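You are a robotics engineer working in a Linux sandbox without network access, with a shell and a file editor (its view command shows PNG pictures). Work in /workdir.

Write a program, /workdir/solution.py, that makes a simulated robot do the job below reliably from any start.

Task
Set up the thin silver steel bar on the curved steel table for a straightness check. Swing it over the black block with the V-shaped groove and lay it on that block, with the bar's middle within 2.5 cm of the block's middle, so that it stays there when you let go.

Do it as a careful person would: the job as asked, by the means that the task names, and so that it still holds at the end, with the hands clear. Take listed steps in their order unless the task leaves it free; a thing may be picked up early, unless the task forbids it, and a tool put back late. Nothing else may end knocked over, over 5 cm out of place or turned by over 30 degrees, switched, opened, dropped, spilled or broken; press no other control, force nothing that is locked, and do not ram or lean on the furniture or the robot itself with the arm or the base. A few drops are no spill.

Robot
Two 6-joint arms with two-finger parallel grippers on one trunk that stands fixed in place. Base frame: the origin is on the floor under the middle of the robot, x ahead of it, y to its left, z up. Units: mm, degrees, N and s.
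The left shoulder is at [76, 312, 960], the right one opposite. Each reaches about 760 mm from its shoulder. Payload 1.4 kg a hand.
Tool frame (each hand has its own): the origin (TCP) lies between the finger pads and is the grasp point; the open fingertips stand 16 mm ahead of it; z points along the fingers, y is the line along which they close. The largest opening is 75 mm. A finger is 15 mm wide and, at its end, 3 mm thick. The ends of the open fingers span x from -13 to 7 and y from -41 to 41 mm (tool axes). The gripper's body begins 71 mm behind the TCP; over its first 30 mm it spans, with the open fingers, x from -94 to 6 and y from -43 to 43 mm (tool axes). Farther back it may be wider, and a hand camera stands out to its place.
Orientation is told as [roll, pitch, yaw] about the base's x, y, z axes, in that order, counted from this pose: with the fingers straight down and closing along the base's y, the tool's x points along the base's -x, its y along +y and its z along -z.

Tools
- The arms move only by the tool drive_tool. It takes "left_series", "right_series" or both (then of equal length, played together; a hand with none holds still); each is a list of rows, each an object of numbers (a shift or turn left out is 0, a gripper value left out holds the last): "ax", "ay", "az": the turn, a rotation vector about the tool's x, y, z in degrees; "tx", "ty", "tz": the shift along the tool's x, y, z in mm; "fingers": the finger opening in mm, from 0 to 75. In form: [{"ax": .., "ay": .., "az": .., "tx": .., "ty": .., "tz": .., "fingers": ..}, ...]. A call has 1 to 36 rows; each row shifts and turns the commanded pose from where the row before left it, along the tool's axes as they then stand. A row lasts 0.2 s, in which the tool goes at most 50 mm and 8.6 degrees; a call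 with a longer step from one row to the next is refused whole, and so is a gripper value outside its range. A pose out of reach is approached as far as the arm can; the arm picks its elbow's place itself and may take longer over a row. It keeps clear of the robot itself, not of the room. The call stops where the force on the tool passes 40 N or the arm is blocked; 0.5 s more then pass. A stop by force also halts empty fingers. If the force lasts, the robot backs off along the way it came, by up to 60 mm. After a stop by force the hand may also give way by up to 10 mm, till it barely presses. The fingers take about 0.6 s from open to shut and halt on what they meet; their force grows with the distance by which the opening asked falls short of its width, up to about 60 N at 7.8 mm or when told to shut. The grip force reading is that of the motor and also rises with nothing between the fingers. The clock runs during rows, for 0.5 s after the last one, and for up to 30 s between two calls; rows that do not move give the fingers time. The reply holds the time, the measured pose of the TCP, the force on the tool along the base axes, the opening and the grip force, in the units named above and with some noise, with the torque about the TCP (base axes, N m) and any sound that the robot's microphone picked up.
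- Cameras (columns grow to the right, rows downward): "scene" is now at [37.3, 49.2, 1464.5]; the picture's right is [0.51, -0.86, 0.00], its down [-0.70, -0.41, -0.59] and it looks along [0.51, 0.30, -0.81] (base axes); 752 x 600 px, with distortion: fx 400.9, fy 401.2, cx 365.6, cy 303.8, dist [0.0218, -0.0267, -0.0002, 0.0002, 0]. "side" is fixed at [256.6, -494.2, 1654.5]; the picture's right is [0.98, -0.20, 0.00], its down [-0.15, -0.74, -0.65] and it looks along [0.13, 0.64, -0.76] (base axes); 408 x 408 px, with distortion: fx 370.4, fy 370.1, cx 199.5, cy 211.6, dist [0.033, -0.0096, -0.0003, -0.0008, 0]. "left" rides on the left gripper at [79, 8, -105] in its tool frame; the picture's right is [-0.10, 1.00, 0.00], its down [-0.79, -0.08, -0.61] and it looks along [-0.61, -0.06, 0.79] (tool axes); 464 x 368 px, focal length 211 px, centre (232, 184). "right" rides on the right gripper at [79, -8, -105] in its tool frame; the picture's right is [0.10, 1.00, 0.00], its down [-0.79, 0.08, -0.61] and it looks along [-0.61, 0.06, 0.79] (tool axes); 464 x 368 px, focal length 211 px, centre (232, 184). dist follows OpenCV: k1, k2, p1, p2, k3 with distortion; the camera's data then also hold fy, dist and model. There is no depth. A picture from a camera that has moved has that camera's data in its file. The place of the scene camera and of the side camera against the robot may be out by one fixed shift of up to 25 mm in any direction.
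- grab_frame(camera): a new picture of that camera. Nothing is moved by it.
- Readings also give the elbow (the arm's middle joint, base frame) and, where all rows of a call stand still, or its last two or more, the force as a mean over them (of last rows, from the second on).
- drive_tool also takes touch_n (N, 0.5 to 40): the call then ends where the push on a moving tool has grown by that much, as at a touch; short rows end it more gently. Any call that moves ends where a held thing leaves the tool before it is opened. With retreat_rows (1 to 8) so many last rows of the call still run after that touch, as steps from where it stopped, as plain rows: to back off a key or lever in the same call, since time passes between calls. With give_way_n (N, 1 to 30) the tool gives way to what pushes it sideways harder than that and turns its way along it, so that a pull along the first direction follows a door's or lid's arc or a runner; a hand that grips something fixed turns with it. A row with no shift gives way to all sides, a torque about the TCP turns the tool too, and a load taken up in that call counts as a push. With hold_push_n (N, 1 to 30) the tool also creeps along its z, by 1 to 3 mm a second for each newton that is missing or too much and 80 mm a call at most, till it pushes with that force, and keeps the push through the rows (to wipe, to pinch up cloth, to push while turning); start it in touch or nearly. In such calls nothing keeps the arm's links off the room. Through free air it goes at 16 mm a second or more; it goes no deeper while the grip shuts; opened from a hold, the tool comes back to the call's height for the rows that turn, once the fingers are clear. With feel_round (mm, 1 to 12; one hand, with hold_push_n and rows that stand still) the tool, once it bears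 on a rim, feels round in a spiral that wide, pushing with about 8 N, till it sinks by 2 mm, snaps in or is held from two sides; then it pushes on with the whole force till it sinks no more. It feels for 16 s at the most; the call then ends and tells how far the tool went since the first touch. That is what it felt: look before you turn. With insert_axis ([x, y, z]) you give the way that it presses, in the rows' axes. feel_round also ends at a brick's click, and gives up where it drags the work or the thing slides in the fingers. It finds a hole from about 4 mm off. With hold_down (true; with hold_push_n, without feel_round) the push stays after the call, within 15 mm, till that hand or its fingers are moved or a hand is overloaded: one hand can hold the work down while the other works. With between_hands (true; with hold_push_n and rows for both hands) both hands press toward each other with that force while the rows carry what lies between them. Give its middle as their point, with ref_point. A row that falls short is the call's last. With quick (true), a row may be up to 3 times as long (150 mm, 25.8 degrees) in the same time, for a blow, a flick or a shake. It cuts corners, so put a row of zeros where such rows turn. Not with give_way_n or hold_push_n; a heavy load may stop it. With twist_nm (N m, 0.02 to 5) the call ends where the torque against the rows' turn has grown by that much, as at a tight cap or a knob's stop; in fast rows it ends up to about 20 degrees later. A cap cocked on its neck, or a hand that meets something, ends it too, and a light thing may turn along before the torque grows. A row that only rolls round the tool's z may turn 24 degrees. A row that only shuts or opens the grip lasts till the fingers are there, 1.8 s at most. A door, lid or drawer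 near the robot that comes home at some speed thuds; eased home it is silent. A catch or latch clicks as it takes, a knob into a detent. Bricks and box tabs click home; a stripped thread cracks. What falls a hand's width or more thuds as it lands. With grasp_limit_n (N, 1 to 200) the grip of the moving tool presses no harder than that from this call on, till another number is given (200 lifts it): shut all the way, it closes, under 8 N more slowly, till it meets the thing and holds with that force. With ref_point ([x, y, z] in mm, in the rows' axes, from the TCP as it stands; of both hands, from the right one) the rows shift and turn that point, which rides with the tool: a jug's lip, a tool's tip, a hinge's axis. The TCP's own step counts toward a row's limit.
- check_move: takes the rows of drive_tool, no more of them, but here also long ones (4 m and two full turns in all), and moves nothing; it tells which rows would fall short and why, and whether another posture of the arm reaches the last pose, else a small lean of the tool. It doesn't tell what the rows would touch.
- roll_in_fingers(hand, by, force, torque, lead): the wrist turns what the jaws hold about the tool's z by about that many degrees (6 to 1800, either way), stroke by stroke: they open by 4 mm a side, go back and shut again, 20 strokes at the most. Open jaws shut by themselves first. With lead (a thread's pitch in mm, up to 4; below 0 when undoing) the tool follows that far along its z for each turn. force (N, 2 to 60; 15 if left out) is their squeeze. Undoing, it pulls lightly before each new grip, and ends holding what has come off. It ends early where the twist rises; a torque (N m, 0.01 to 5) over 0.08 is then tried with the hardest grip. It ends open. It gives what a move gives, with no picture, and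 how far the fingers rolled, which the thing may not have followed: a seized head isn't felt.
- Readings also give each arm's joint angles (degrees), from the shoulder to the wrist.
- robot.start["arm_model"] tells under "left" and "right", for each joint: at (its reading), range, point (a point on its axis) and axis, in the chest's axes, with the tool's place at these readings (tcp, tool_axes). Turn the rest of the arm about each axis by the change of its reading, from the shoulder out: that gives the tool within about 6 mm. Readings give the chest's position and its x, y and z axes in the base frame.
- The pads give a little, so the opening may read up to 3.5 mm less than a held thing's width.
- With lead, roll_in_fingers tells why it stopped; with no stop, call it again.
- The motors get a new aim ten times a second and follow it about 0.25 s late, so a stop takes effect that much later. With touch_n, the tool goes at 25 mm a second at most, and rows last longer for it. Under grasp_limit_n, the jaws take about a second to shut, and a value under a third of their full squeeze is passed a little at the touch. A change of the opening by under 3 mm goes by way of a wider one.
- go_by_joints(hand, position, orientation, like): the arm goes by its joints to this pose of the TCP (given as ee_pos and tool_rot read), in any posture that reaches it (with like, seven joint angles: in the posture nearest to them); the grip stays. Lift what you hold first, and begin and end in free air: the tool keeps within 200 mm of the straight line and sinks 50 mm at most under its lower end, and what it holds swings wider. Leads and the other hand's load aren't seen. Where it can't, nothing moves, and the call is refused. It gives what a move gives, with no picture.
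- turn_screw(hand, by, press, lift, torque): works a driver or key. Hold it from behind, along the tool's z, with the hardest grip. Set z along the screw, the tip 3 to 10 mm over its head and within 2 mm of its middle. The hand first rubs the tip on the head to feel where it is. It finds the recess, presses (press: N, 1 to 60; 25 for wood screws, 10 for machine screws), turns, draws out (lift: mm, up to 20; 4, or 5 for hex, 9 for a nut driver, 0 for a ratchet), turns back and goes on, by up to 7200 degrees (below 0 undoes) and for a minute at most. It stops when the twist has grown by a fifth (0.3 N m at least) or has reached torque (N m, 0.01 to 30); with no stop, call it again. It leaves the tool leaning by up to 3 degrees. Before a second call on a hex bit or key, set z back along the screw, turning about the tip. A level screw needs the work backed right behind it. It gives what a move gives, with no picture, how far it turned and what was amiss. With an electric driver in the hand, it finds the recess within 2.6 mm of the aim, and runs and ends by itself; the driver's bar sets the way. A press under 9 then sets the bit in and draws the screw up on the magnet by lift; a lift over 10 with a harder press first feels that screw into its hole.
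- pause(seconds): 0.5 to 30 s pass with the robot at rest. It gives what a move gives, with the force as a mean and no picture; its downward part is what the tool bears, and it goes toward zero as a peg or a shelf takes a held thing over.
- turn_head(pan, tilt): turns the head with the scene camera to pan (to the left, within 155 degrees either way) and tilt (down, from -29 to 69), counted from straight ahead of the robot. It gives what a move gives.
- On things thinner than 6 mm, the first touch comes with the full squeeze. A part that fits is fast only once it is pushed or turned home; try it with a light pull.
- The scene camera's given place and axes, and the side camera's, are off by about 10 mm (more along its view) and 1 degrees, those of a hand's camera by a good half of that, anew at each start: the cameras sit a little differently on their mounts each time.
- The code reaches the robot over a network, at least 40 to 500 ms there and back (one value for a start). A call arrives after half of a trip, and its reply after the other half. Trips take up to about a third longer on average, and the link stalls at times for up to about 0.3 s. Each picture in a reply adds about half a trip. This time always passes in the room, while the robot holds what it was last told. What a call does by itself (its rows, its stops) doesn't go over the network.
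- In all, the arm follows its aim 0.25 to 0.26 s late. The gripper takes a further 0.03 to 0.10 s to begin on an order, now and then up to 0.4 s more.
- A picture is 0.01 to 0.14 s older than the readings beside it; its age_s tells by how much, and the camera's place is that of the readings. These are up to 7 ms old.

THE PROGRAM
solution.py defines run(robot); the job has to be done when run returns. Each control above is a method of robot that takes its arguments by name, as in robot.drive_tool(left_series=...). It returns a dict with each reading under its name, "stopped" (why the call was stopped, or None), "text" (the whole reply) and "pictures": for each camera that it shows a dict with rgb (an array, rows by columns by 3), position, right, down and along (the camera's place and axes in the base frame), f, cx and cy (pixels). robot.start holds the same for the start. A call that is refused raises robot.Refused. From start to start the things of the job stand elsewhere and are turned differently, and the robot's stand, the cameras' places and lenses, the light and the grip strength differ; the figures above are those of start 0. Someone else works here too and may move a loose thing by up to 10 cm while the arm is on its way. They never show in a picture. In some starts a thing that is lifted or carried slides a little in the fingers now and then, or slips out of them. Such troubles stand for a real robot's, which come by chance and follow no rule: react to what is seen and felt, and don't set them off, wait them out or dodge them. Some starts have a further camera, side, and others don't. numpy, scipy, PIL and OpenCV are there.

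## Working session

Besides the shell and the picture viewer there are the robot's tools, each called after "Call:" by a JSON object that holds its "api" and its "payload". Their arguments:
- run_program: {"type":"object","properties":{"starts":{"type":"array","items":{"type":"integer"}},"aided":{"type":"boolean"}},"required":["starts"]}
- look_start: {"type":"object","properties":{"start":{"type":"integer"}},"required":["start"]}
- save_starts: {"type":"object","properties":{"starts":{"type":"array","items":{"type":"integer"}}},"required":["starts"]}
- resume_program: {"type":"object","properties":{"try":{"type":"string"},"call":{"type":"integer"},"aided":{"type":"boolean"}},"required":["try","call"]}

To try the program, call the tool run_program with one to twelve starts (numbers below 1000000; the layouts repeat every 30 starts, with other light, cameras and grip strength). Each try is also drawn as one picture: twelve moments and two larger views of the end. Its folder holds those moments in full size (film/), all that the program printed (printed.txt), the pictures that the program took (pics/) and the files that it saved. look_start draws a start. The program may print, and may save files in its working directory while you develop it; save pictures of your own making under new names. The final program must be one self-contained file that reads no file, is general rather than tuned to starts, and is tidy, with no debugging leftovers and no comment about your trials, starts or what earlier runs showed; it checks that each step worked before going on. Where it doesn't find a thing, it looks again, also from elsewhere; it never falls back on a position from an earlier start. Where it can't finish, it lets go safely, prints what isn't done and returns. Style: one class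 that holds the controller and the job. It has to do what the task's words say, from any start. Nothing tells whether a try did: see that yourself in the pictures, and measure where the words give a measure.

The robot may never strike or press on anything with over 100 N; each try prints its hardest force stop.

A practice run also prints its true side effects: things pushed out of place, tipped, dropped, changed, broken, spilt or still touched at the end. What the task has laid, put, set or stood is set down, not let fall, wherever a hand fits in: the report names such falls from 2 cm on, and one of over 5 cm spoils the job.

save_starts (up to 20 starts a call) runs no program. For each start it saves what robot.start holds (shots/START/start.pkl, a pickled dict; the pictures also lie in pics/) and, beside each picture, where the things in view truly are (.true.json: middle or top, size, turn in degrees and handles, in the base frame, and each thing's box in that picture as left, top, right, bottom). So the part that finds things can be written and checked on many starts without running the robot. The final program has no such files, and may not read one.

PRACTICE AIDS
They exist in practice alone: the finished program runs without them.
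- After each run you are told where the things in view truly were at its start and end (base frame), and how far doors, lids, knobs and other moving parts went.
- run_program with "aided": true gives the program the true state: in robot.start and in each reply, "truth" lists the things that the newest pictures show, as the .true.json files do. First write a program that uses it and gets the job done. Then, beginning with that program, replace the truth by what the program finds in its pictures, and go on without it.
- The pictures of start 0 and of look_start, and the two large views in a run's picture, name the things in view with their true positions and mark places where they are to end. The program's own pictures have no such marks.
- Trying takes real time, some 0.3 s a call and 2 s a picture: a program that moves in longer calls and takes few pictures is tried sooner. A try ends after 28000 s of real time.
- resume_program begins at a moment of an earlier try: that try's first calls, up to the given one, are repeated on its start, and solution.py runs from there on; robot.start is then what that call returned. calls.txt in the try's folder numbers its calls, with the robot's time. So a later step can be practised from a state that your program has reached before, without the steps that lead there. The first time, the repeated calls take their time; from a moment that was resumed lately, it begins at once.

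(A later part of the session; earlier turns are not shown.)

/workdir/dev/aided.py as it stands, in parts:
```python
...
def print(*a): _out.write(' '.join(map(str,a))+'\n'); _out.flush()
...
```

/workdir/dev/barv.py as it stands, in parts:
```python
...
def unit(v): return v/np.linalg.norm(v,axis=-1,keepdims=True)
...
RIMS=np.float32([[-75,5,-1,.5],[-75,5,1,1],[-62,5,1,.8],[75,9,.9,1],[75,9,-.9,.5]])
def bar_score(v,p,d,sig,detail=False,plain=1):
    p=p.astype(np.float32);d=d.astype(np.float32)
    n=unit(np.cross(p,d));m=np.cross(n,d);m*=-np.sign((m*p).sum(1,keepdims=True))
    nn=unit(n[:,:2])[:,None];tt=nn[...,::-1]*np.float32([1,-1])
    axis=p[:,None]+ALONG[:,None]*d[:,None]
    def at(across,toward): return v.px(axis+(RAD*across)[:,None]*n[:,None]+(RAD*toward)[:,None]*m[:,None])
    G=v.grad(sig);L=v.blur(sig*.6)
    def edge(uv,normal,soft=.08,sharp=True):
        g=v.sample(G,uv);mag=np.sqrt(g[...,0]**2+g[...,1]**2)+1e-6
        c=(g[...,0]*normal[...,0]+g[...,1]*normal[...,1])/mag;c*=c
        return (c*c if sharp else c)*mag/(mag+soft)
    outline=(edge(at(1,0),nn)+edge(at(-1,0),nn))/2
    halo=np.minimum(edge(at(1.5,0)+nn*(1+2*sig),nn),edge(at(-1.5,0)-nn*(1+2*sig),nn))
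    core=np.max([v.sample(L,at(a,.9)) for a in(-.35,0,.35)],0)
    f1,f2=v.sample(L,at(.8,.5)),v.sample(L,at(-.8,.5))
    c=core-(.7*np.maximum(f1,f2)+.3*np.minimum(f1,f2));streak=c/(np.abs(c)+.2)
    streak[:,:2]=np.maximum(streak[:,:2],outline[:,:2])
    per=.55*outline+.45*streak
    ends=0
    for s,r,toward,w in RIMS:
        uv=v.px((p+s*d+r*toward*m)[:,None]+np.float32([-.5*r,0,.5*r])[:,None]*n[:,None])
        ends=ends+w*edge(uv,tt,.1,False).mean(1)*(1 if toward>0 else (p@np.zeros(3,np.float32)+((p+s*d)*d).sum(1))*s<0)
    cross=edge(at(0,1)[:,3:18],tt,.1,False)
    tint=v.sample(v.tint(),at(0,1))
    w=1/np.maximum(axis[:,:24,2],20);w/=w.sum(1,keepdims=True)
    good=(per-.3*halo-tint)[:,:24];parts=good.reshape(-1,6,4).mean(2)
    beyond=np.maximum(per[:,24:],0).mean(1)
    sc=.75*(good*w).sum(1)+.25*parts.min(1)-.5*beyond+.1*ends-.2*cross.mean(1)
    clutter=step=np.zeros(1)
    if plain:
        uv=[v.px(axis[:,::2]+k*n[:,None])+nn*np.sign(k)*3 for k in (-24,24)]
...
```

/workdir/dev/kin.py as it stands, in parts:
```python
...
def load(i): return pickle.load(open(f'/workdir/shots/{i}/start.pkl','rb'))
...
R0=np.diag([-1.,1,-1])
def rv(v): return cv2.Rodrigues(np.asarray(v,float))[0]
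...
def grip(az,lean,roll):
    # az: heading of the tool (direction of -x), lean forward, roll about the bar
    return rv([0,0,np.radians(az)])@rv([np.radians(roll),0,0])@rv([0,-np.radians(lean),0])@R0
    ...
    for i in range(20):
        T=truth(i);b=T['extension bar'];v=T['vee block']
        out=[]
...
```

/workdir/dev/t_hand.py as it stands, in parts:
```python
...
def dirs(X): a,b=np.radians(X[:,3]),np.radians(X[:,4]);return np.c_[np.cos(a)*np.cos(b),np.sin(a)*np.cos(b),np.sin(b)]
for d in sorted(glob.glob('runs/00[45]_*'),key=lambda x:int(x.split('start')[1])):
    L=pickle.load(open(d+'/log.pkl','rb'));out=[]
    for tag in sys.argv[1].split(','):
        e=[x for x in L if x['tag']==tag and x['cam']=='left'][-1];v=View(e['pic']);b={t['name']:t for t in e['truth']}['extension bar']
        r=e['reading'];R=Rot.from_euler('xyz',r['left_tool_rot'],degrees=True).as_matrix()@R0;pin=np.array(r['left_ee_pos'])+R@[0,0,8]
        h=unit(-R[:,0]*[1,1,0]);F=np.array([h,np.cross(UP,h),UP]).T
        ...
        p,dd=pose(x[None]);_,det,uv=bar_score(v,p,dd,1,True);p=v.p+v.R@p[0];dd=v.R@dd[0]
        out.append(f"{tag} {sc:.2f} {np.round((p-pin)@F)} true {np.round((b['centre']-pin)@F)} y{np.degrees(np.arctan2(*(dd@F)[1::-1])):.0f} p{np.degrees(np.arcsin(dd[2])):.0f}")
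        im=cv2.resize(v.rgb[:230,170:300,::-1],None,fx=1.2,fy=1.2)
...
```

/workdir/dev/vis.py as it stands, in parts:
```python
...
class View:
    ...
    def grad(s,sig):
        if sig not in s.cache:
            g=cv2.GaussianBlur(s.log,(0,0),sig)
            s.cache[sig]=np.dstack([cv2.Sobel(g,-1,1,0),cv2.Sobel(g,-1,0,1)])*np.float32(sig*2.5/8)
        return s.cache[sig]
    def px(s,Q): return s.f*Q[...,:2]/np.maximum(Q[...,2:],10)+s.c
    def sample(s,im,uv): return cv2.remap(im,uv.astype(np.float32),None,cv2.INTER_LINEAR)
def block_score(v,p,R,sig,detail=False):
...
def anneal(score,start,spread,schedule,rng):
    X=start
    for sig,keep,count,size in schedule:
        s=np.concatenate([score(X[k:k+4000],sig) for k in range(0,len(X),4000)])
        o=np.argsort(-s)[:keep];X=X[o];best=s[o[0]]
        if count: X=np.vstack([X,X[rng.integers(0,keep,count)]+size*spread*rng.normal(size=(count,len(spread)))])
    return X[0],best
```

View /workdir/dev/v.png

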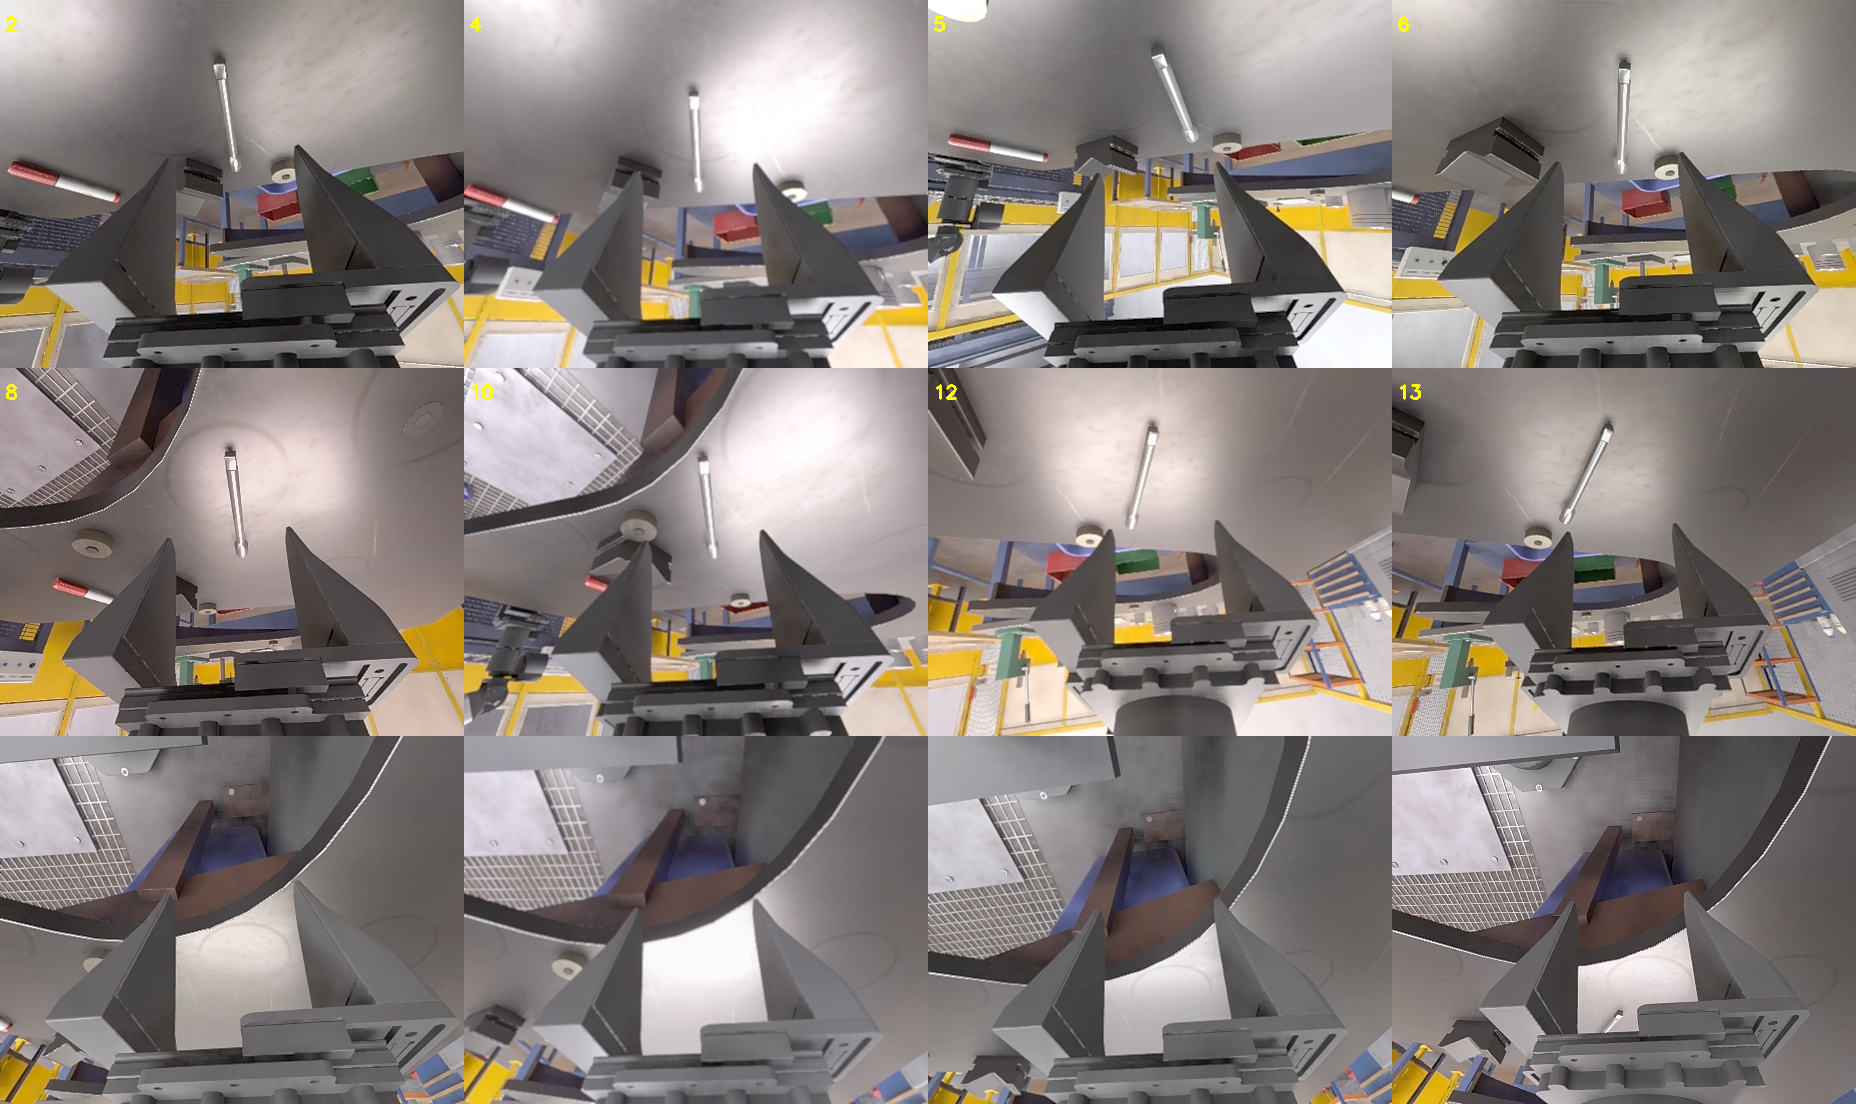

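```bash
cd /workdir && python - <<'E'
s=open('dev/barv.py').read()
s=s.replace("detail=False,plain=1):","detail=False,plain=1,grip=None):")
s=s.replace("    per=.55*outline+.45*streak\n","""    per=.55*outline+.45*streak
    if grip is not None:
        behind=((axis[:,:24]-grip.astype(np.float32))*d[:,None]).sum(-1)*np.sign(d@grip)[:,None]>-8
        per[:,:24]=np.where(behind,.3+.3*streak[:,:24],per[:,:24]);halo[:,:24]*=~behind
""")
s=s.replace("    cross=edge(","""    c=v.sample(L,v.px((p+62*d+8*m)[:,None]))[:,0]-v.sample(L,v.px((p+75*d+13*m)[:,None]))[:,0]
    ends=ends+c/(np.abs(c)+.4)
    cross=edge(""")
open('dev/barv.py','w').write(s)
E
cat > dev/t_held.py <<'E'
import sys,time,glob; sys.path.insert(0,'/workdir/dev')
from kin import *
from barv import *
rng=np.random.default_rng(0);tiles=[]
for d in sorted(glob.glob('runs/00[45]_*'),key=lambda x:int(x.split('start')[1])):
    L=pickle.load(open(d+'/log.pkl','rb'));out=[]
    for tag in sys.argv[1].split(','):
        e=[x for x in L if x['tag']==tag and x['cam']=='left'][-1];v=View(e['pic']);T={t['name']:t for t in e['truth']};b=T['extension bar']
        r=e['reading'];R=Rot.from_euler('xyz',r['left_tool_rot'],degrees=True).as_matrix()@R0;pin=np.array(r['left_ee_pos'])+R@[0,0,8]
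        if tag=='shut': lean=np.degrees(np.arcsin(-R[2,0]))
        X=np.c_[rng.uniform([-35,-10,-10,-2,-12],[35,10,10,2,12],(15000,5))]
        def local(X):
            a=np.radians(lean+X[:,4]);D=np.c_[-np.cos(a),np.radians(X[:,3]),np.sin(a)*1];N=np.c_[np.sin(a),0*a,np.cos(a)]
            return D*X[:,:1]+N*X[:,2:3]+X[:,1:2]*[0,1,0],D
        def pose(X): P,D=local(X);return (pin+P@R.T-v.p)@v.R,D@R.T@v.R
        g=(pin-v.p)@v.R
        f=lambda X,sig:bar_score(v,*pose(X),sig,plain=0,grip=g)-.01*((X[:,1:]/[6,6,1,6])**2).sum(1)
        sp=np.array([2,1,1,.4,1])
        sch=[(2,300,4000,1),(1.4,100,3000,.7),(1,50,2000,.5),(1,20,1000,.25),(1,10,600,.12),(1,1,0,0)]
        x,sc=anneal(f,X,sp,sch,rng)
        p,dd=pose(x[None]);_,det,uv=bar_score(v,p,dd,1,True);p=v.p+v.R@p[0];dd=v.R@dd[0]
        o=f"{sc:.2f} {np.round(x)}"
        if tag in('over','low','seated'):
            k=T['vee block'];pb=np.array(k['centre'])+[0,0,11];Rb=rv([0,0,np.radians(k['yaw']+90)])
            if Rb[:,0]@dd<0: Rb=Rb@rv([0,0,np.pi])
            def bp(X): return (pb+X[:,:3]-v.p)@v.R, v.R.T@Rot.from_rotvec(X[:,3:],degrees=True).as_matrix()@Rb
            y,s=anneal(lambda X,sig: block_score(v,*bp(X),sig),rng.uniform(-1,1,(12000,6))*[35,35,35,12,12,10.],np.array([4,4,4,3,3,3.]),[(5,100,3000,1),(3,60,2000,.7),(2,40,1500,.5),(1.3,20,1000,.3),(1.3,10,1000,.15),(1,10,600,.08),(1,1,0,0)],rng)
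            Rf=rv(np.radians(y[3:]))@Rb
            o+=f" err {np.round((p-pb-y[:3])@Rf-(b['centre']-pb)@Rb)} p{np.degrees(np.arcsin(dd@Rf[:,2])):.0f}"
        out.append(o)
        im=cv2.resize(v.rgb[:230,170:300,::-1],None,fx=1.2,fy=1.2)
        for p in uv[[0,1,2,10,18,21,23,24,25,26,34,42,45,47]]: cv2.circle(im,tuple(np.int32(np.round((p-[170,0])*1.2))),1,(0,255,0),-1)
        cv2.putText(im,d.split('start')[1]+f' {sc:.2f}',(5,270),0,.6,(0,255,255),2);tiles.append(im)
    print(d.split('start')[1],round(lean),' | '.join(out))
cv2.imwrite('dev/v.png',np.vstack([np.hstack(tiles[r:r+12]) for r in range(0,len(tiles),12)]))
E
python dev/t_held.py shut,lifted,over,seated | sed 's/\. / /g; s/  */ /g'
```

```text
1 40 0.62 [34 -7 -9 -0 7.] | 0.65 [21 -5 -6 -1 12.] | 0.63 [33 -5 -8 1 9.] err [17 -3 10.] p-6 | 0.64 [40 -7 -6 -1 12.] err [22 -5 3.] p-5
2 36 0.87 [-16 1 3 1 -2.] | 0.72 [-20 2 2 1 0.] | 0.83 [-18 0 1 0 -2.] err [-3 -3 4.] p0 | 0.89 [-18 0 2 0 -2.] err [-1 -2 2.] p1
3 31 0.84 [-8 -0 2 1 -1.] | 0.78 [-6 -0 -3 1 -6.] | 0.67 [30 -1 -5 -0 10.] err [36 1 3.] p-10 | 0.76 [-5 -1 2 1 -3.] err [-1 1 0.] p3
4 32 0.84 [ 0 -0 -4 -1 -7.] | 0.77 [ 4 -2 3 0 -7.] | 0.82 [-1 -1 -2 -0 -5.] err [-1 -1 0.] p0 | 0.88 [-2 -1 -3 -0 -5.] err [ 0 -1 -0.] p2
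5 39 0.71 [-6 -1 -5 1 -0.] | 0.63 [26 -7 -8 -1 13.] | 0.72 [-6 -0 -5 1 -0.] err [-12 0 3.] p1 | 0.77 [-8 0 -4 1 0.] err [-12 2 1.] p2
6 26 0.87 [-12 -3 1 0 -1.] | 0.84 [-11 -2 -2 0 -3.] | 0.79 [-12 -2 1 0 -0.] err [-0 3 -1.] p-1 | 0.81 [-12 -3 0 0 -2.] err [-1 2 -0.] p2
7 26 0.75 [ 10 5 -3 -0 -11.] | 0.64 [ 6 7 -4 -1 -6.] | 0.78 [ 5 8 -2 1 -2.] err [ 2 -0 -2.] p3 | 0.79 [14 10 5 0 -6.] err [11 6 -8.] p7
8 25 0.71 [-11 -1 -5 -0 1.] | 0.75 [-5 -2 -1 0 -2.] | 0.58 [ 32 -0 -10 -0 11.] err [39 0 3.] p-14 | 0.72 [-13 -0 -5 0 3.] err [-8 1 8.] p-5
9 26 0.87 [-2 -1 -0 1 -5.] | 0.78 [ -1 -2 -5 -0 -10.] | 0.65 [-1 -2 1 -1 -4.] err [ 0 -2 -2.] p4 | 0.71 [-6 -0 3 0 1.] err [-5 -1 -5.] p-2
10 26 0.72 [-1 5 4 2 -6.] | 0.75 [ -1 4 -7 0 -13.] | 0.70 [-1 2 4 0 -5.] err [ 4 -2 -5.] p2 | 0.72 [-4 4 1 -0 -4.] err [-0 -1 -1.] p2
11 26 0.80 [ 4 0 5 -0 -6.] | 0.89 [-0 0 3 -0 -2.] | 0.93 [-1 1 6 0 1.] err [-3 2 1.] p5 | 0.87 [-0 1 4 0 -2.] err [-2 0 3.] p6
12 26 0.72 [-1 5 -4 -0 5.] | 0.69 [ 5 4 3 1 -5.] | 0.84 [ 4 2 6 -0 -1.] err [-5 1 11.] p4 | 0.87 [ 6 3 4 -0 -6.] err [-4 0 13.] p9
13 25 0.76 [-1 1 2 0 1.] | 0.76 [11 -2 9 -0 -6.] | 0.66 [ 7 -2 6 -0 -2.] err [-8 2 6.] p0 | 0.71 [ 1 -2 2 -1 -1.] err [-14 1 9.] p-1
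14 31 0.78 [-1 5 4 1 -6.] | 0.82 [ 2 4 7 -0 -7.] | 0.72 [ 2 4 6 1 -7.] err [-1 1 -1.] p2 | 0.86 [-5 5 1 1 -5.] err [-7 2 5.] p-4
15 26 0.75 [ -2 4 -7 0 -13.] | 0.77 [-4 4 -1 -0 -8.] | 0.72 [-3 5 7 1 -4.] err [ 3 1 -6.] p2 | 0.79 [-7 5 3 1 -2.] err [-1 1 -2.] p2
16 26 0.75 [ 6 1 6 1 -6.] | 0.75 [ 5 2 4 2 -8.] | 0.71 [ 2 2 3 1 -6.] err [ 3 1 -4.] p2 | 0.81 [-0 4 2 2 -3.] err [-1 1 -2.] p-0
17 30 0.72 [-8 -2 5 0 -4.] | 0.73 [-7 0 3 2 -7.] | 0.83 [-10 -1 5 0 -3.] err [-4 2 1.] p1 | 0.80 [-7 -2 1 -0 -9.] err [-0 2 3.] p8
18 26 0.75 [ 14 5 2 0 -13.] | 0.74 [ 14 5 4 0 -11.] | 0.82 [ 5 5 2 0 -1.] err [-6 0 5.] p-5 | 0.76 [11 4 6 -1 -4.] err [-3 -1 3.] p3
```

```bash
cd /workdir && cat > dev/fing.py <<'E'
import sys,time,glob; sys.path.insert(0,'/workdir/dev')
from kin import *
from barv import *
# mean gradient picture, drawn in the tool frame on the plane x = const, over all starts
rows=[]
for tag in ('near','hover','lifted'):
    acc=[]
    for d in sorted(glob.glob('runs/005_*'),key=lambda x:int(x.split('start')[1])):
        L=pickle.load(open(d+'/log.pkl','rb'));e=[x for x in L if x['tag']==tag and x['cam']=='left'][-1];v=View(e['pic'])
        r=e['reading'];R=Rot.from_euler('xyz',r['left_tool_rot'],degrees=True).as_matrix()@R0;p=np.array(r['left_ee_pos'])
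        if tag=='near': print(d,np.round((v.p-p)@R,1),np.round(v.R[:,2]@R,3),v.f,v.c,r['left_finger_gap'])
        y,z=np.meshgrid(np.arange(-70,70,.25),np.arange(30,-60,-.25))
        P=np.dstack([0*y,y,z])@R.T+p
        im=v.sample(v.rgb,v.px((P-v.p)@v.R))[:,:,::-1];acc.append((255*(im/255.)**.6).astype(np.uint8))
    ims=[acc[k].copy() for k in (3,4,8)]
    for im in ims:
        for k in range(0,560,40): im[::4,k]=(0,255,0) if k!=280 else (0,0,255)
        for k in range(0,360,40): im[k,::4]=(0,255,0) if k!=120 else (0,0,255)
    rows.append(np.hstack(ims))
cv2.imwrite('dev/v.png',np.vstack(rows))
E
python dev/fing.py
```

```text
runs/005_start2 [  78.3    7.3 -105.2] [-0.608 -0.061  0.792] 211.1 [231.5 183.5] 74.8
runs/005_start4 [  79.     8.2 -105.5] [-0.61  -0.058  0.79 ] 211.1 [231.5 183.5] 75.2
runs/005_start5 [  78.6    8.  -105. ] [-0.609 -0.06   0.791] 211.1 [231.5 183.5] 75.1
runs/005_start6 [  78.4    7.4 -105.2] [-0.61  -0.058  0.79 ] 211.1 [231.5 183.5] 75.2
runs/005_start8 [  78.5    7.4 -105.3] [-0.608 -0.059  0.792] 211.1 [231.5 183.5] 74.9
runs/005_start10 [  79.2    7.  -105.5] [-0.609 -0.06   0.791] 211.1 [231.5 183.5] 74.8
runs/005_start12 [  78.8    7.6 -105. ] [-0.609 -0.059  0.791] 211.1 [231.5 183.5] 74.9
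runs/005_start13 [  76.9    8.6 -103.5] [-0.608 -0.062  0.791] 211.1 [231.5 183.5] 74.9
runs/005_start14 [  79.     8.2 -105.2] [-0.609 -0.061  0.791] 211.1 [231.5 183.5] 75.0
runs/005_start15 [  78.9    8.2 -105.4] [-0.609 -0.06   0.791] 211.1 [231.5 183.5] 75.0
runs/005_start16 [  78.3    7.3 -105.5] [-0.609 -0.06   0.791] 211.1 [231.5 183.5] 75.1
runs/005_start17 [  78.6    7.4 -105. ] [-0.609 -0.059  0.791] 211.1 [231.5 183.5] 75.1
```

View /workdir/dev/v.png

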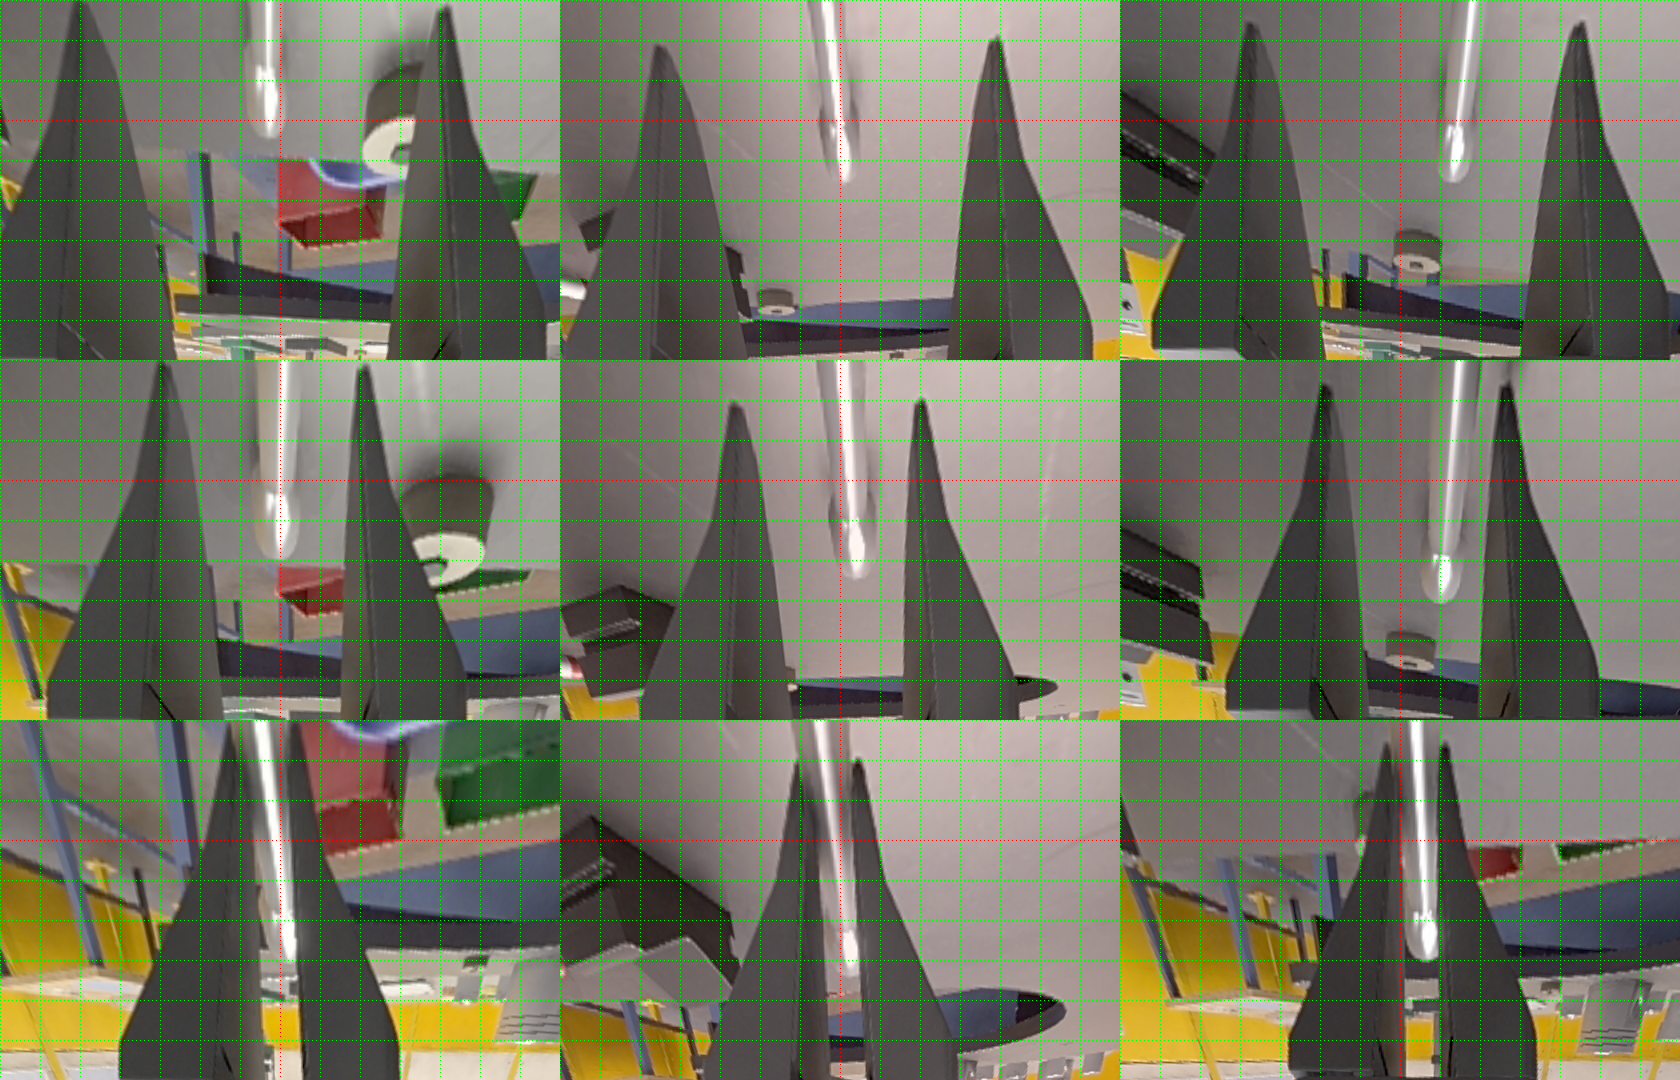

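```bash
cd /workdir && cat > dev/fing2.py <<'E'
import sys,time,glob; sys.path.insert(0,'/workdir/dev')
from kin import *
from barv import *
from scipy.optimize import minimize
rng=np.random.default_rng(0)
def template(t,gap):
    lines=[[(t[0],2.5,15),(6,t[1],t[2]),(6,t[3],-48)],[(t[4],0,15),(t[5],0,t[6]),(t[7],0,-40)]]
    P,T=[],[]
    for sy in(-1,1):
        for l in lines:
            l=(np.array(l)+[0,gap/2,0])*[1,sy,1]
            for a,b in zip(l,l[1:]):
                for u in (np.arange(6)+.5)/6: P.append(a+u*(b-a));T.append(b-a)
        for k in range(3): P.append([t[0],sy*(gap/2+1.2),16]);T.append([0,1,0])
    return np.array(P),np.array(T)
def score(e,t,X,sig,detail=False):
    v,p,R,gap=e;P,T=template(t,gap)
    Q=((P+X[:,None])@R.T+p-v.p)@v.R;n=unit(np.cross(Q,T@R.T@v.R)[...,:2]);uv=v.px(Q)
    g=v.sample(v.grad(sig),uv);m=np.linalg.norm(g,axis=-1)+1e-6
    s=(((g*n).sum(-1)/m)**4*m/(m+.15)).mean(1)
    return (s,uv) if detail else s
D={}
for d in sorted(glob.glob('runs/00[45]_*'),key=lambda x:int(x.split('start')[1])):
    L=pickle.load(open(d+'/log.pkl','rb'));D[d]=[]
    for tag in ('look','near','hover','back'):
        e=[x for x in L if x['tag']==tag and x['cam']=='left'][-1];r=e['reading']
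        D[d].append((View(e['pic']),np.array(r['left_ee_pos']),Rot.from_euler('xyz',r['left_tool_rot'],degrees=True).as_matrix()@R0,r['left_finger_gap']))
t=np.array([4,7,-12,21,0,-13,3,-45.])
def fit(es): return anneal(lambda X,sig:sum(score(e,t,X,sig) for e in es)/len(es),rng.normal(size=(2000,3))*8,np.ones(3),[(3,40,600,1.5),(1.5,20,400,.6),(1,10,300,.25),(1,1,0,0)],rng)
for it in range(4):
    X={d:fit(D[d])[0] for d in D}
    for sig in (2,1):
        res=minimize(lambda t:-np.mean([score(e,t,X[d][None],sig)[0] for d in D for e in D[d][1:3]]),t,method='Powell',options=dict(xtol=.05,ftol=1e-3,maxfev=400));t=res.x
    print(np.round(t,1),res.fun,np.round(np.mean(list(X.values()),0),1),np.round(np.std(list(X.values()),0),1))
tiles=[]
for d in D:
    print(d,[(np.round(x,1).tolist(),round(float(s),2)) for x,s in (fit([e]) for e in D[d])])
    x=fit(D[d])[0];e=D[d][0];im=(255*(e[0].rgb[:,:,::-1]/255.)**.6).astype(np.uint8);im=cv2.resize(im[130:300,60:420],None,fx=1.8,fy=1.8)
    for p in score(e,t,x[None],1,True)[1][0]: cv2.circle(im,tuple(np.int32(np.round((p-[60,130]+.5)*1.8-.5))),1,(0,255,0),-1)
    tiles.append(im)
cv2.imwrite('dev/v.png',np.vstack([np.hstack(tiles[r:r+3]) for r in range(0,9,3)]))
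E
python dev/fing2.py
```

```text
[  4.5   7.3 -14.5  21.1  -2.2 -11.9   7.6 -41.6] -0.6700200353925098 [-1.1  1.2  1.6] [6.3 2.8 6.2]
[  4.6   7.3 -14.2  21.2   3.4  -7.5  13.4 -44.5] -0.6818389251876953 [-0.8  1.2  0.6] [6.1 2.8 6. ]
[  4.7   6.9 -13.2  21.2   3.6  -7.8  13.9 -44.3] -0.6869494603735281 [-0.6  1.2  0.1] [6.2 2.7 6. ]
[  4.8   6.8 -13.1  21.3   3.9  -8.1  14.6 -43.7] -0.6897213022766503 [-0.5  1.2 -0.2] [6.2 2.7 6.1]
runs/004_start1 [([-7.2, -0.4, 4.3], 0.61), ([-7.7, -0.6, 4.3], 0.7), ([-3.8, 0.4, -1.8], 0.66), ([-7.7, -0.7, 3.4], 0.59)]
runs/005_start2 [([11.9, 1.8, -5.9], 0.59), ([11.4, 1.7, -6.6], 0.66), ([12.1, 1.1, -9.8], 0.63), ([12.1, 2.0, -7.4], 0.6)]
runs/004_start3 [([11.4, -1.2, -4.6], 0.67), ([11.3, -1.2, -4.9], 0.73), ([12.0, -1.0, -7.1], 0.75), ([11.5, -1.0, -6.2], 0.71)]
runs/005_start4 [([-1.5, 0.1, -5.1], 0.65), ([-1.8, 0.3, -5.1], 0.67), ([-0.4, 0.2, -5.8], 0.7), ([-2.2, -0.0, -5.1], 0.64)]
runs/005_start5 [([-1.0, -0.8, -5.1], 0.66), ([-0.7, -1.0, -5.5], 0.63), ([-0.5, -1.0, -5.7], 0.69), ([-0.8, -1.2, -6.0], 0.72)]
runs/005_start6 [([6.6, -2.8, -4.9], 0.64), ([7.0, -2.8, -6.0], 0.68), ([7.0, -2.8, -5.8], 0.72), ([7.0, -3.2, -5.7], 0.75)]
runs/004_start7 [([-6.3, 7.1, -5.1], 0.68), ([-6.2, 6.9, -5.2], 0.68), ([-4.9, 6.9, -6.8], 0.7), ([-7.7, 7.9, -4.8], 0.6)]
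runs/005_start8 [([0.7, -1.8, -4.7], 0.7), ([0.5, -1.9, -3.9], 0.7), ([1.7, -1.8, -6.7], 0.77), ([1.0, -1.3, -5.3], 0.71)]
runs/004_start9 [([-4.8, -0.2, -3.1], 0.7), ([-5.0, -0.1, -3.4], 0.73), ([-2.5, -0.1, -6.7], 0.75), ([-5.2, 0.3, -2.1], 0.53)]
runs/005_start10 [([-2.7, 4.7, -3.6], 0.68), ([-2.2, 4.3, -2.9], 0.64), ([-1.7, 4.3, -4.3], 0.71), ([-3.2, 4.9, -3.6], 0.74)]
runs/004_start11 [([3.2, 0.7, 6.4], 0.63), ([2.0, 1.3, 3.4], 0.71), ([2.1, 1.5, 4.1], 0.74), ([2.2, 0.9, 2.8], 0.71)]
runs/005_start12 [([-3.3, 2.1, 11.2], 0.71), ([-4.1, 2.0, 13.7], 0.71), ([-3.0, 2.3, 11.1], 0.71), ([-3.8, 2.0, 11.7], 0.71)]
runs/005_start13 [([-6.4, -2.2, 11.0], 0.74), ([-6.3, -2.0, 11.4], 0.73), ([-5.9, -2.2, 11.5], 0.76), ([-6.9, -2.7, 13.0], 0.57)]
runs/005_start14 [([-0.7, 4.3, 2.1], 0.72), ([-0.9, 4.0, 3.1], 0.75), ([-0.1, 4.3, 1.3], 0.78), ([-1.1, 4.5, 2.1], 0.67)]
runs/005_start15 [([2.8, 4.0, -4.2], 0.6), ([2.7, 4.0, -2.8], 0.61), ([4.1, 4.2, -5.9], 0.72), ([2.8, 4.0, -3.2], 0.56)]
runs/005_start16 [([-4.7, 2.7, -1.1], 0.75), ([-4.5, 2.4, -1.2], 0.76), ([-2.2, 2.2, -4.4], 0.78), ([-4.6, 3.5, -1.0], 0.71)]
runs/005_start17 [([4.8, -1.3, 1.7], 0.71), ([4.8, -1.2, 2.9], 0.74), ([5.4, -1.2, 1.4], 0.78), ([5.9, -1.1, 0.2], 0.6)]
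runs/004_start18 [([-12.2, 5.1, 11.5], 0.65), ([-11.4, 4.5, 9.0], 0.62), ([-10.5, 4.9, 7.1], 0.71), ([-11.8, 4.4, 10.5], 0.63)]
```

View /workdir/dev/v.png

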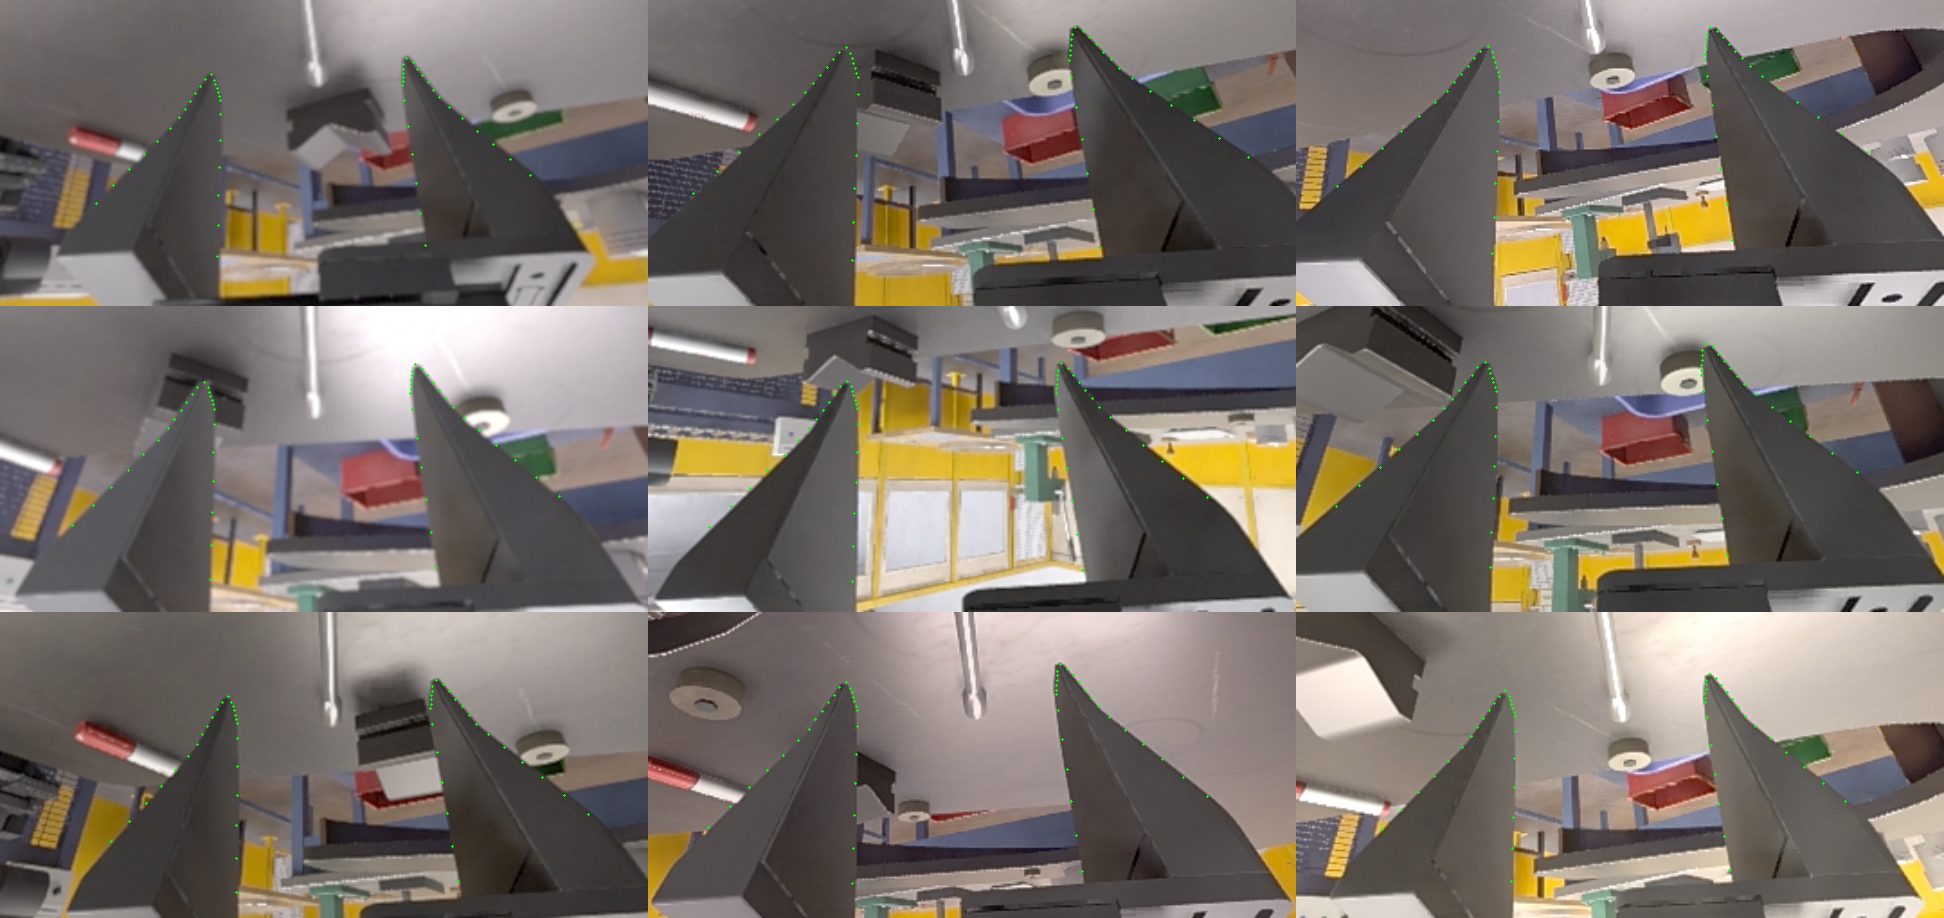

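```bash
cd /workdir && python - <<'E'
import sys;sys.path.insert(0,'dev')
from kin import *
m=load(0)['arm_model']['left'];print(m['range']);print(m['point']);print(m['axis']);print(m['at'],m['tcp'])
print([k for k in load(0)])
E
for s in 14 8 5; do echo == $s; grep -E '^(move|plan|press|STOP)' runs/005_start$s/trace.txt | cut -c1-190 | sed 's/\. / /g; s/  */ /g'; done; cat runs/005_start14/calls.txt | head -8 | cut -c1-300
```

```text
[[-148.0, 173.0], [-88.0, 118.0], [0.0, 0.0], [2.0, 175.0], [-88.0, 88.0], [2.0, 178.0], [-118.0, 118.0]]
[[60.0, 300.0, -40.9], [76.2, 311.8, 0.0], [76.2, 311.8, 0.0], [81.3, 315.5, 263.9], [280.6, 461.4, 314.8], [312.8, 485.1, 241.1], [281.0, 462.0, 205.5]]
[[0.0, 0.0, -1.0], [-0.5906, 0.8069, 0.0], [0.0, 0.0, 0.0], [-0.5906, 0.8069, 0.0], [-0.5906, 0.8069, 0.0], [0.8069, 0.5906, 0.0059], [-0.0007, -0.009, 1.0]]
[-36.2, 1.37, 0.0, 90.74, 87.54, 90.39, -35.92] [237.1, 463.0, 74.5]
['stopped', 'text', 't', 'left_ee_pos', 'left_tool_rot', 'left_wrist_force', 'left_wrist_torque', 'left_finger_gap', 'left_finger_force', 'left_joint angles', 'left_elbow', 'right_ee_pos', 'right_tool_rot', 'right_wrist_force', 'right_wrist_torque', 'right_finger_gap', 'right_finger_force', 'right_joint angles', 'right_elbow', 'chest position', 'chest axes', 'head pan, tilt', 'pictures', 'arm_model']
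== 14
plan (0.30867331050905045, array([ 0.8660254, -0.5 , 0 ]), 30, 6, array([ 0.99939083, -0.0348995 , -0 ]), array([ 0., 0., 0., -0., 0., -0.]), array([ 0., -0., 0., 0
move [ 497 417 1047.] miss [ 0 0 0 -4.8 4.8 -0.2] q [-17 34 43 82 75 -45.] err [20.9 7.3 6.5] [ 1.5 -5 0.7]
move [ 497 417 1047.] miss [ 0 0 0 -4.8 4.8 -0.2] q [-17 34 43 82 75 -45.] err [23.4 7.5 9 ] [ 1.7 -5.6 -0.3]
move [536 394 997.] miss [ 0 0 0 -0 0 -0.] q [-15 37 51 70 69 -41.] err [-55.4 -15.9 -18.1] [-2.9 11.2 -0.3]
move [536 394 997.] miss [ 0 0 0 -0 0 -0.] q [-15 37 51 70 69 -41.] err [-0.9 -2.1 7.9] [-0.1 -0.7 -0 ]
move [563 379 972.] miss [ 0 0 0 -0 0 -0.] q [-13 42 48 66 70 -39.] err [-1.3 -0 1.7] [-0.1 -0.5 -0.3]
press [563.6 379.3 972.8] [2.3, 1.1, 4.0]
move [ 564 380 1048.] miss [ 0 0 0 -4.2 5.6 -0.3] q [-13 41 34 75 70 -38.] err [ 4.4 1.1 -11.6] [0.2 0.4 0.2]
move [ 564 380 1048.] miss [ 0 0 0 -4.2 5.6 -0.3] q [-13 41 34 75 70 -38.] err [16 4.4 4.3] [ 0.9 -3.5 0.3]
STOP stopped in row 14 (left hand): the force on the tool passed its limit at 40 N (the readings are from after the stop); the commanded pose is now the measured one
move [ 546 152 1034.] miss [ 0.1 -0 -0 1.4 0.3 0 ] q [18 42 34 74 97 15.] err [ 32.2 -23.4 6.6] [-4.9 -6.3 -0.7]
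move [ 546 152 1034.] miss [ 0.1 -0 -0 1.4 0.3 0 ] q [18 42 34 74 97 15.] err [ 17.8 -10.2 7.1] [-2.2 -3.9 -0.2]
move [ 576 151 1004.] miss [ 0.4 -0 0 4.1 1.1 0 ] q [16 47 34 68 94 14.] err [-12.6 -0.3 16.6] [ 0 -0.2 -0.6]
move [ 576 151 1004.] miss [ 0.4 -0 0 4.1 1.1 0 ] q [16 47 34 68 94 14.] err [-11.1 -2.2 13 ] [-0.8 -0.1 -1 ]
press [ 563.7 147.6 1015.3] [-12.4, 0.2, -0.5]
move [ 554 142 1072.] miss [ 0.1 -0 -0.2 1.7 5 -0 ] q [17 39 34 70 91 15.] err [ 17.3 12 -18.5] [ 2.9 -0 1.9]
move [ 554 142 1072.] miss [ 0.1 -0 -0.2 1.7 5 -0 ] q [17 39 34 70 91 15.] err [13.4 0.7 -1.7] [ 0.3 -1.5 0.6]
move [ 508 145 1085.] miss [ 0 -0 0 0 0 0.] q [19 22 58 61 93 17.] err [-24.2 5.6 -7.8] [ 1.4 6.8 -0.5]
move [ 508 145 1085.] miss [ 0 -0 0 0 0 0.] q [19 22 58 61 93 17.] err [ 0.3 -0.5 4.8] [-0.1 -0.6 0.1]
move [ 254 474 1047.] miss [ 0 0 -0 -5.3 5.9 0 ] q [-36 -3 90 82 91 -36.] err [-3 1 1.6] [ 0.6 -0.6 0.6]
== 8
plan (0.5583677114119371, array([ 0.8660254, -0.5 , 0 ]), 25, 6, array([ 0.05233596, -0.99862953, 0 ]), array([ 0., 0., -0., 0., -0., -0.]), array([-0 , 0.1, 0 , 
move [ 357 439 1047.] miss [ 0 0 0 -0.9 0.5 -0 ] q [-28 9 77 82 73 -56.] err [-3.6 0.8 0.5] [0.3 0.2 0.6]
move [396 416 997.] miss [ 0 0 -0 0 -0 0.] q [-23 10 89 66 70 -51.] err [2.3 0.2 3.7] [ 0.2 -0.4 -0.7]
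plan (0.5583495710113142, array([ 0.95105652, -0.30901699, 0 ]), 25, 6, array([ 0.05233596, -0.99862953, 0 ]), array([ 0., 0., -0., 0., -0., -0.]), array([-0 , 0.1, 0.
move [ 353 478 1045.] miss [ 0 0 0 -0 0 -0.] q [-34 12 74 81 74 -50.] err [ 1.8 -3 -4.5] [-0.6 -0.2 -0.2]
move [396 464 995.] miss [ 0 0 -0 0 -0 0.] q [-30 13 86 64 72 -45.] err [-1.4 4.4 3.6] [ 0.7 -0 0.3]
move [426 454 970.] miss [ 0 0 -0 0 -0 -0.] q [-26 17 86 59 73 -41.] err [-0.5 -2.1 -0 ] [-0.4 -0.2 0 ]
press [425 451.7 956.5] [0.8, 1.5, 5.0]
press [425 451.7 956.5] [2.0, 2.9, 5.8]
move [ 423 447 1031.] miss [ 0 0 0 -0 0 -0.] q [-25 18 71 73 73 -41.] err [ 0.2 1.5 -9.8] [0.6 0.5 0 ]
move [ 528 294 1034.] miss [ -0.1 0 0 -16 0 -0.2] q [ -3 33 49 82 65 -90.] err [-0.1 3.7 -0.6] [0.9 0.5 0.6]
move [ 529 264 1004.] miss [ -0 0 0 -10.8 0.1 -0.1] q [ 0 37 49 82 66 -86.] err [-0.6 -0.3 2.1] [ 0.2 -0.6 -0.6]
press [530.3 263.5 989.1] [7.7, 0.8, 5.5]
press [530.4 263.6 988.8] [4.5, 0.3, 4.6]
move [ 532 273 1047.] miss [-0 0 0 -4.9 0 -0.3] q [ -1 33 46 82 65 -88.] err [ 0.1 -2.2 -12.2] [-0.1 1.8 0.1]
move [ 532 273 1047.] miss [-0 0 0 -4.9 0 -0.3] q [ -1 33 46 82 65 -88.] err [ 0.7 0.4 -3.6] [-0.2 0.6 -0.2]
move [ 530 334 1058.] miss [-0 0 -0 -4.7 -0.8 -0.3] q [ -9 31 48 82 62 -96.] err [-1.2 0.8 3.8] [ 0.2 -0.6 0.1]
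move [ 237 463 1054.] miss [ 0 -0 0 -8.8 9.9 0 ] q [-35 -9 94 82 92 -35.] err [2.4 1.2 1.6] [-0.3 -1.2 -0.6]
== 5
plan (2.7343010689639375, array([ 0.8660254, -0.5 , 0 ]), 38, -4, array([ 0.96592583, -0.25881905, 0 ]), array([ 0., 0., 0., -0., 0., 0.]), array([ 0.4, -0 , 0 ,
move [ 545 313 1047.] miss [ 0.4 0.2 0.1 10.6 21.4 13.3] q [-11 42 34 82 52 -46.] err [-1.3 2.9 2.9] [ 0.2 -0.1 0.7]
move [584 290 997.] miss [ 0 0 0 -0 0 -0.] q [ -3 36 57 54 70 -27.] err [ 1.7 -2.5 -8.8] [-0.4 0.7 -1 ]
move [603 280 972.] miss [ 0 0 -0 -0 0 -0.] q [ -2 40 56 51 71 -26.] err [-3 -0.2 10.5] [-0 -0.8 0.1]
press [602.5 279.8 958.5] [2.0, 0.8, 1.6]
press [602.5 279.8 955.5] [3.9, 0.9, 4.1]
move [ 600 275 1030.] miss [ 0 0 -0 -0.3 0.6 -0 ] q [ -1 45 34 67 71 -26.] err [ -1.5 4.6 -11.8] [1.2 1 0.8]
move [ 600 275 1030.] miss [ 0 0 -0 -0.3 0.6 -0 ] q [ -1 45 34 67 71 -26.] err [ 0.4 1.5 -3.2] [0.5 0.4 0.5]
move [ 582 108 1034.] miss [ 0.3 -0 0 1.3 1 0 ] q [21 45 34 62 92 5.] err [-1.8 -0.9 5.8] [-0.4 -0.2 -1 ]
move [ 611 100 1004.] miss [ 0.9 -0 0 3.7 2.7 -0 ] q [20 49 34 56 90 6.] err [-1.8 -2.2 0.7] [ 0.3 -0 0.1]
press [613.2 98.3 989.6] [3.5, -1.7, 2.1]
press [615 98.7 988.6] [6.3, -2.4, 3.8]
move [ 607 102 1046.] miss [ 0 -0 0 0.3 2.3 0 ] q [20 45 34 56 91 6.] err [-1.7 -0.4 -8.1] [ 0.1 1.5 -0.1]
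move [ 547 117 1053.] miss [ 0 -0 0 -0 -0 -0.] q [21 26 62 47 91 7.] err [ 0.8 -0 -3.6] [ 0.2 0.9 -0.2]
move [ 236 463 1054.] miss [ 0 -0 0 -8.8 10 0 ] q [-35 -9 94 82 92 -35.] err [-2.4 -1.8 -3.7] [-0.2 -1 0.4]
1 0.1 s grab_frame
2 5.8 s drive_tool
3 7.4 s drive_tool
4 7.4 s grab_frame
5 9.5 s drive_tool
6 11.5 s drive_tool
7 11.5 s grab_frame
8 13.3 s drive_tool
```

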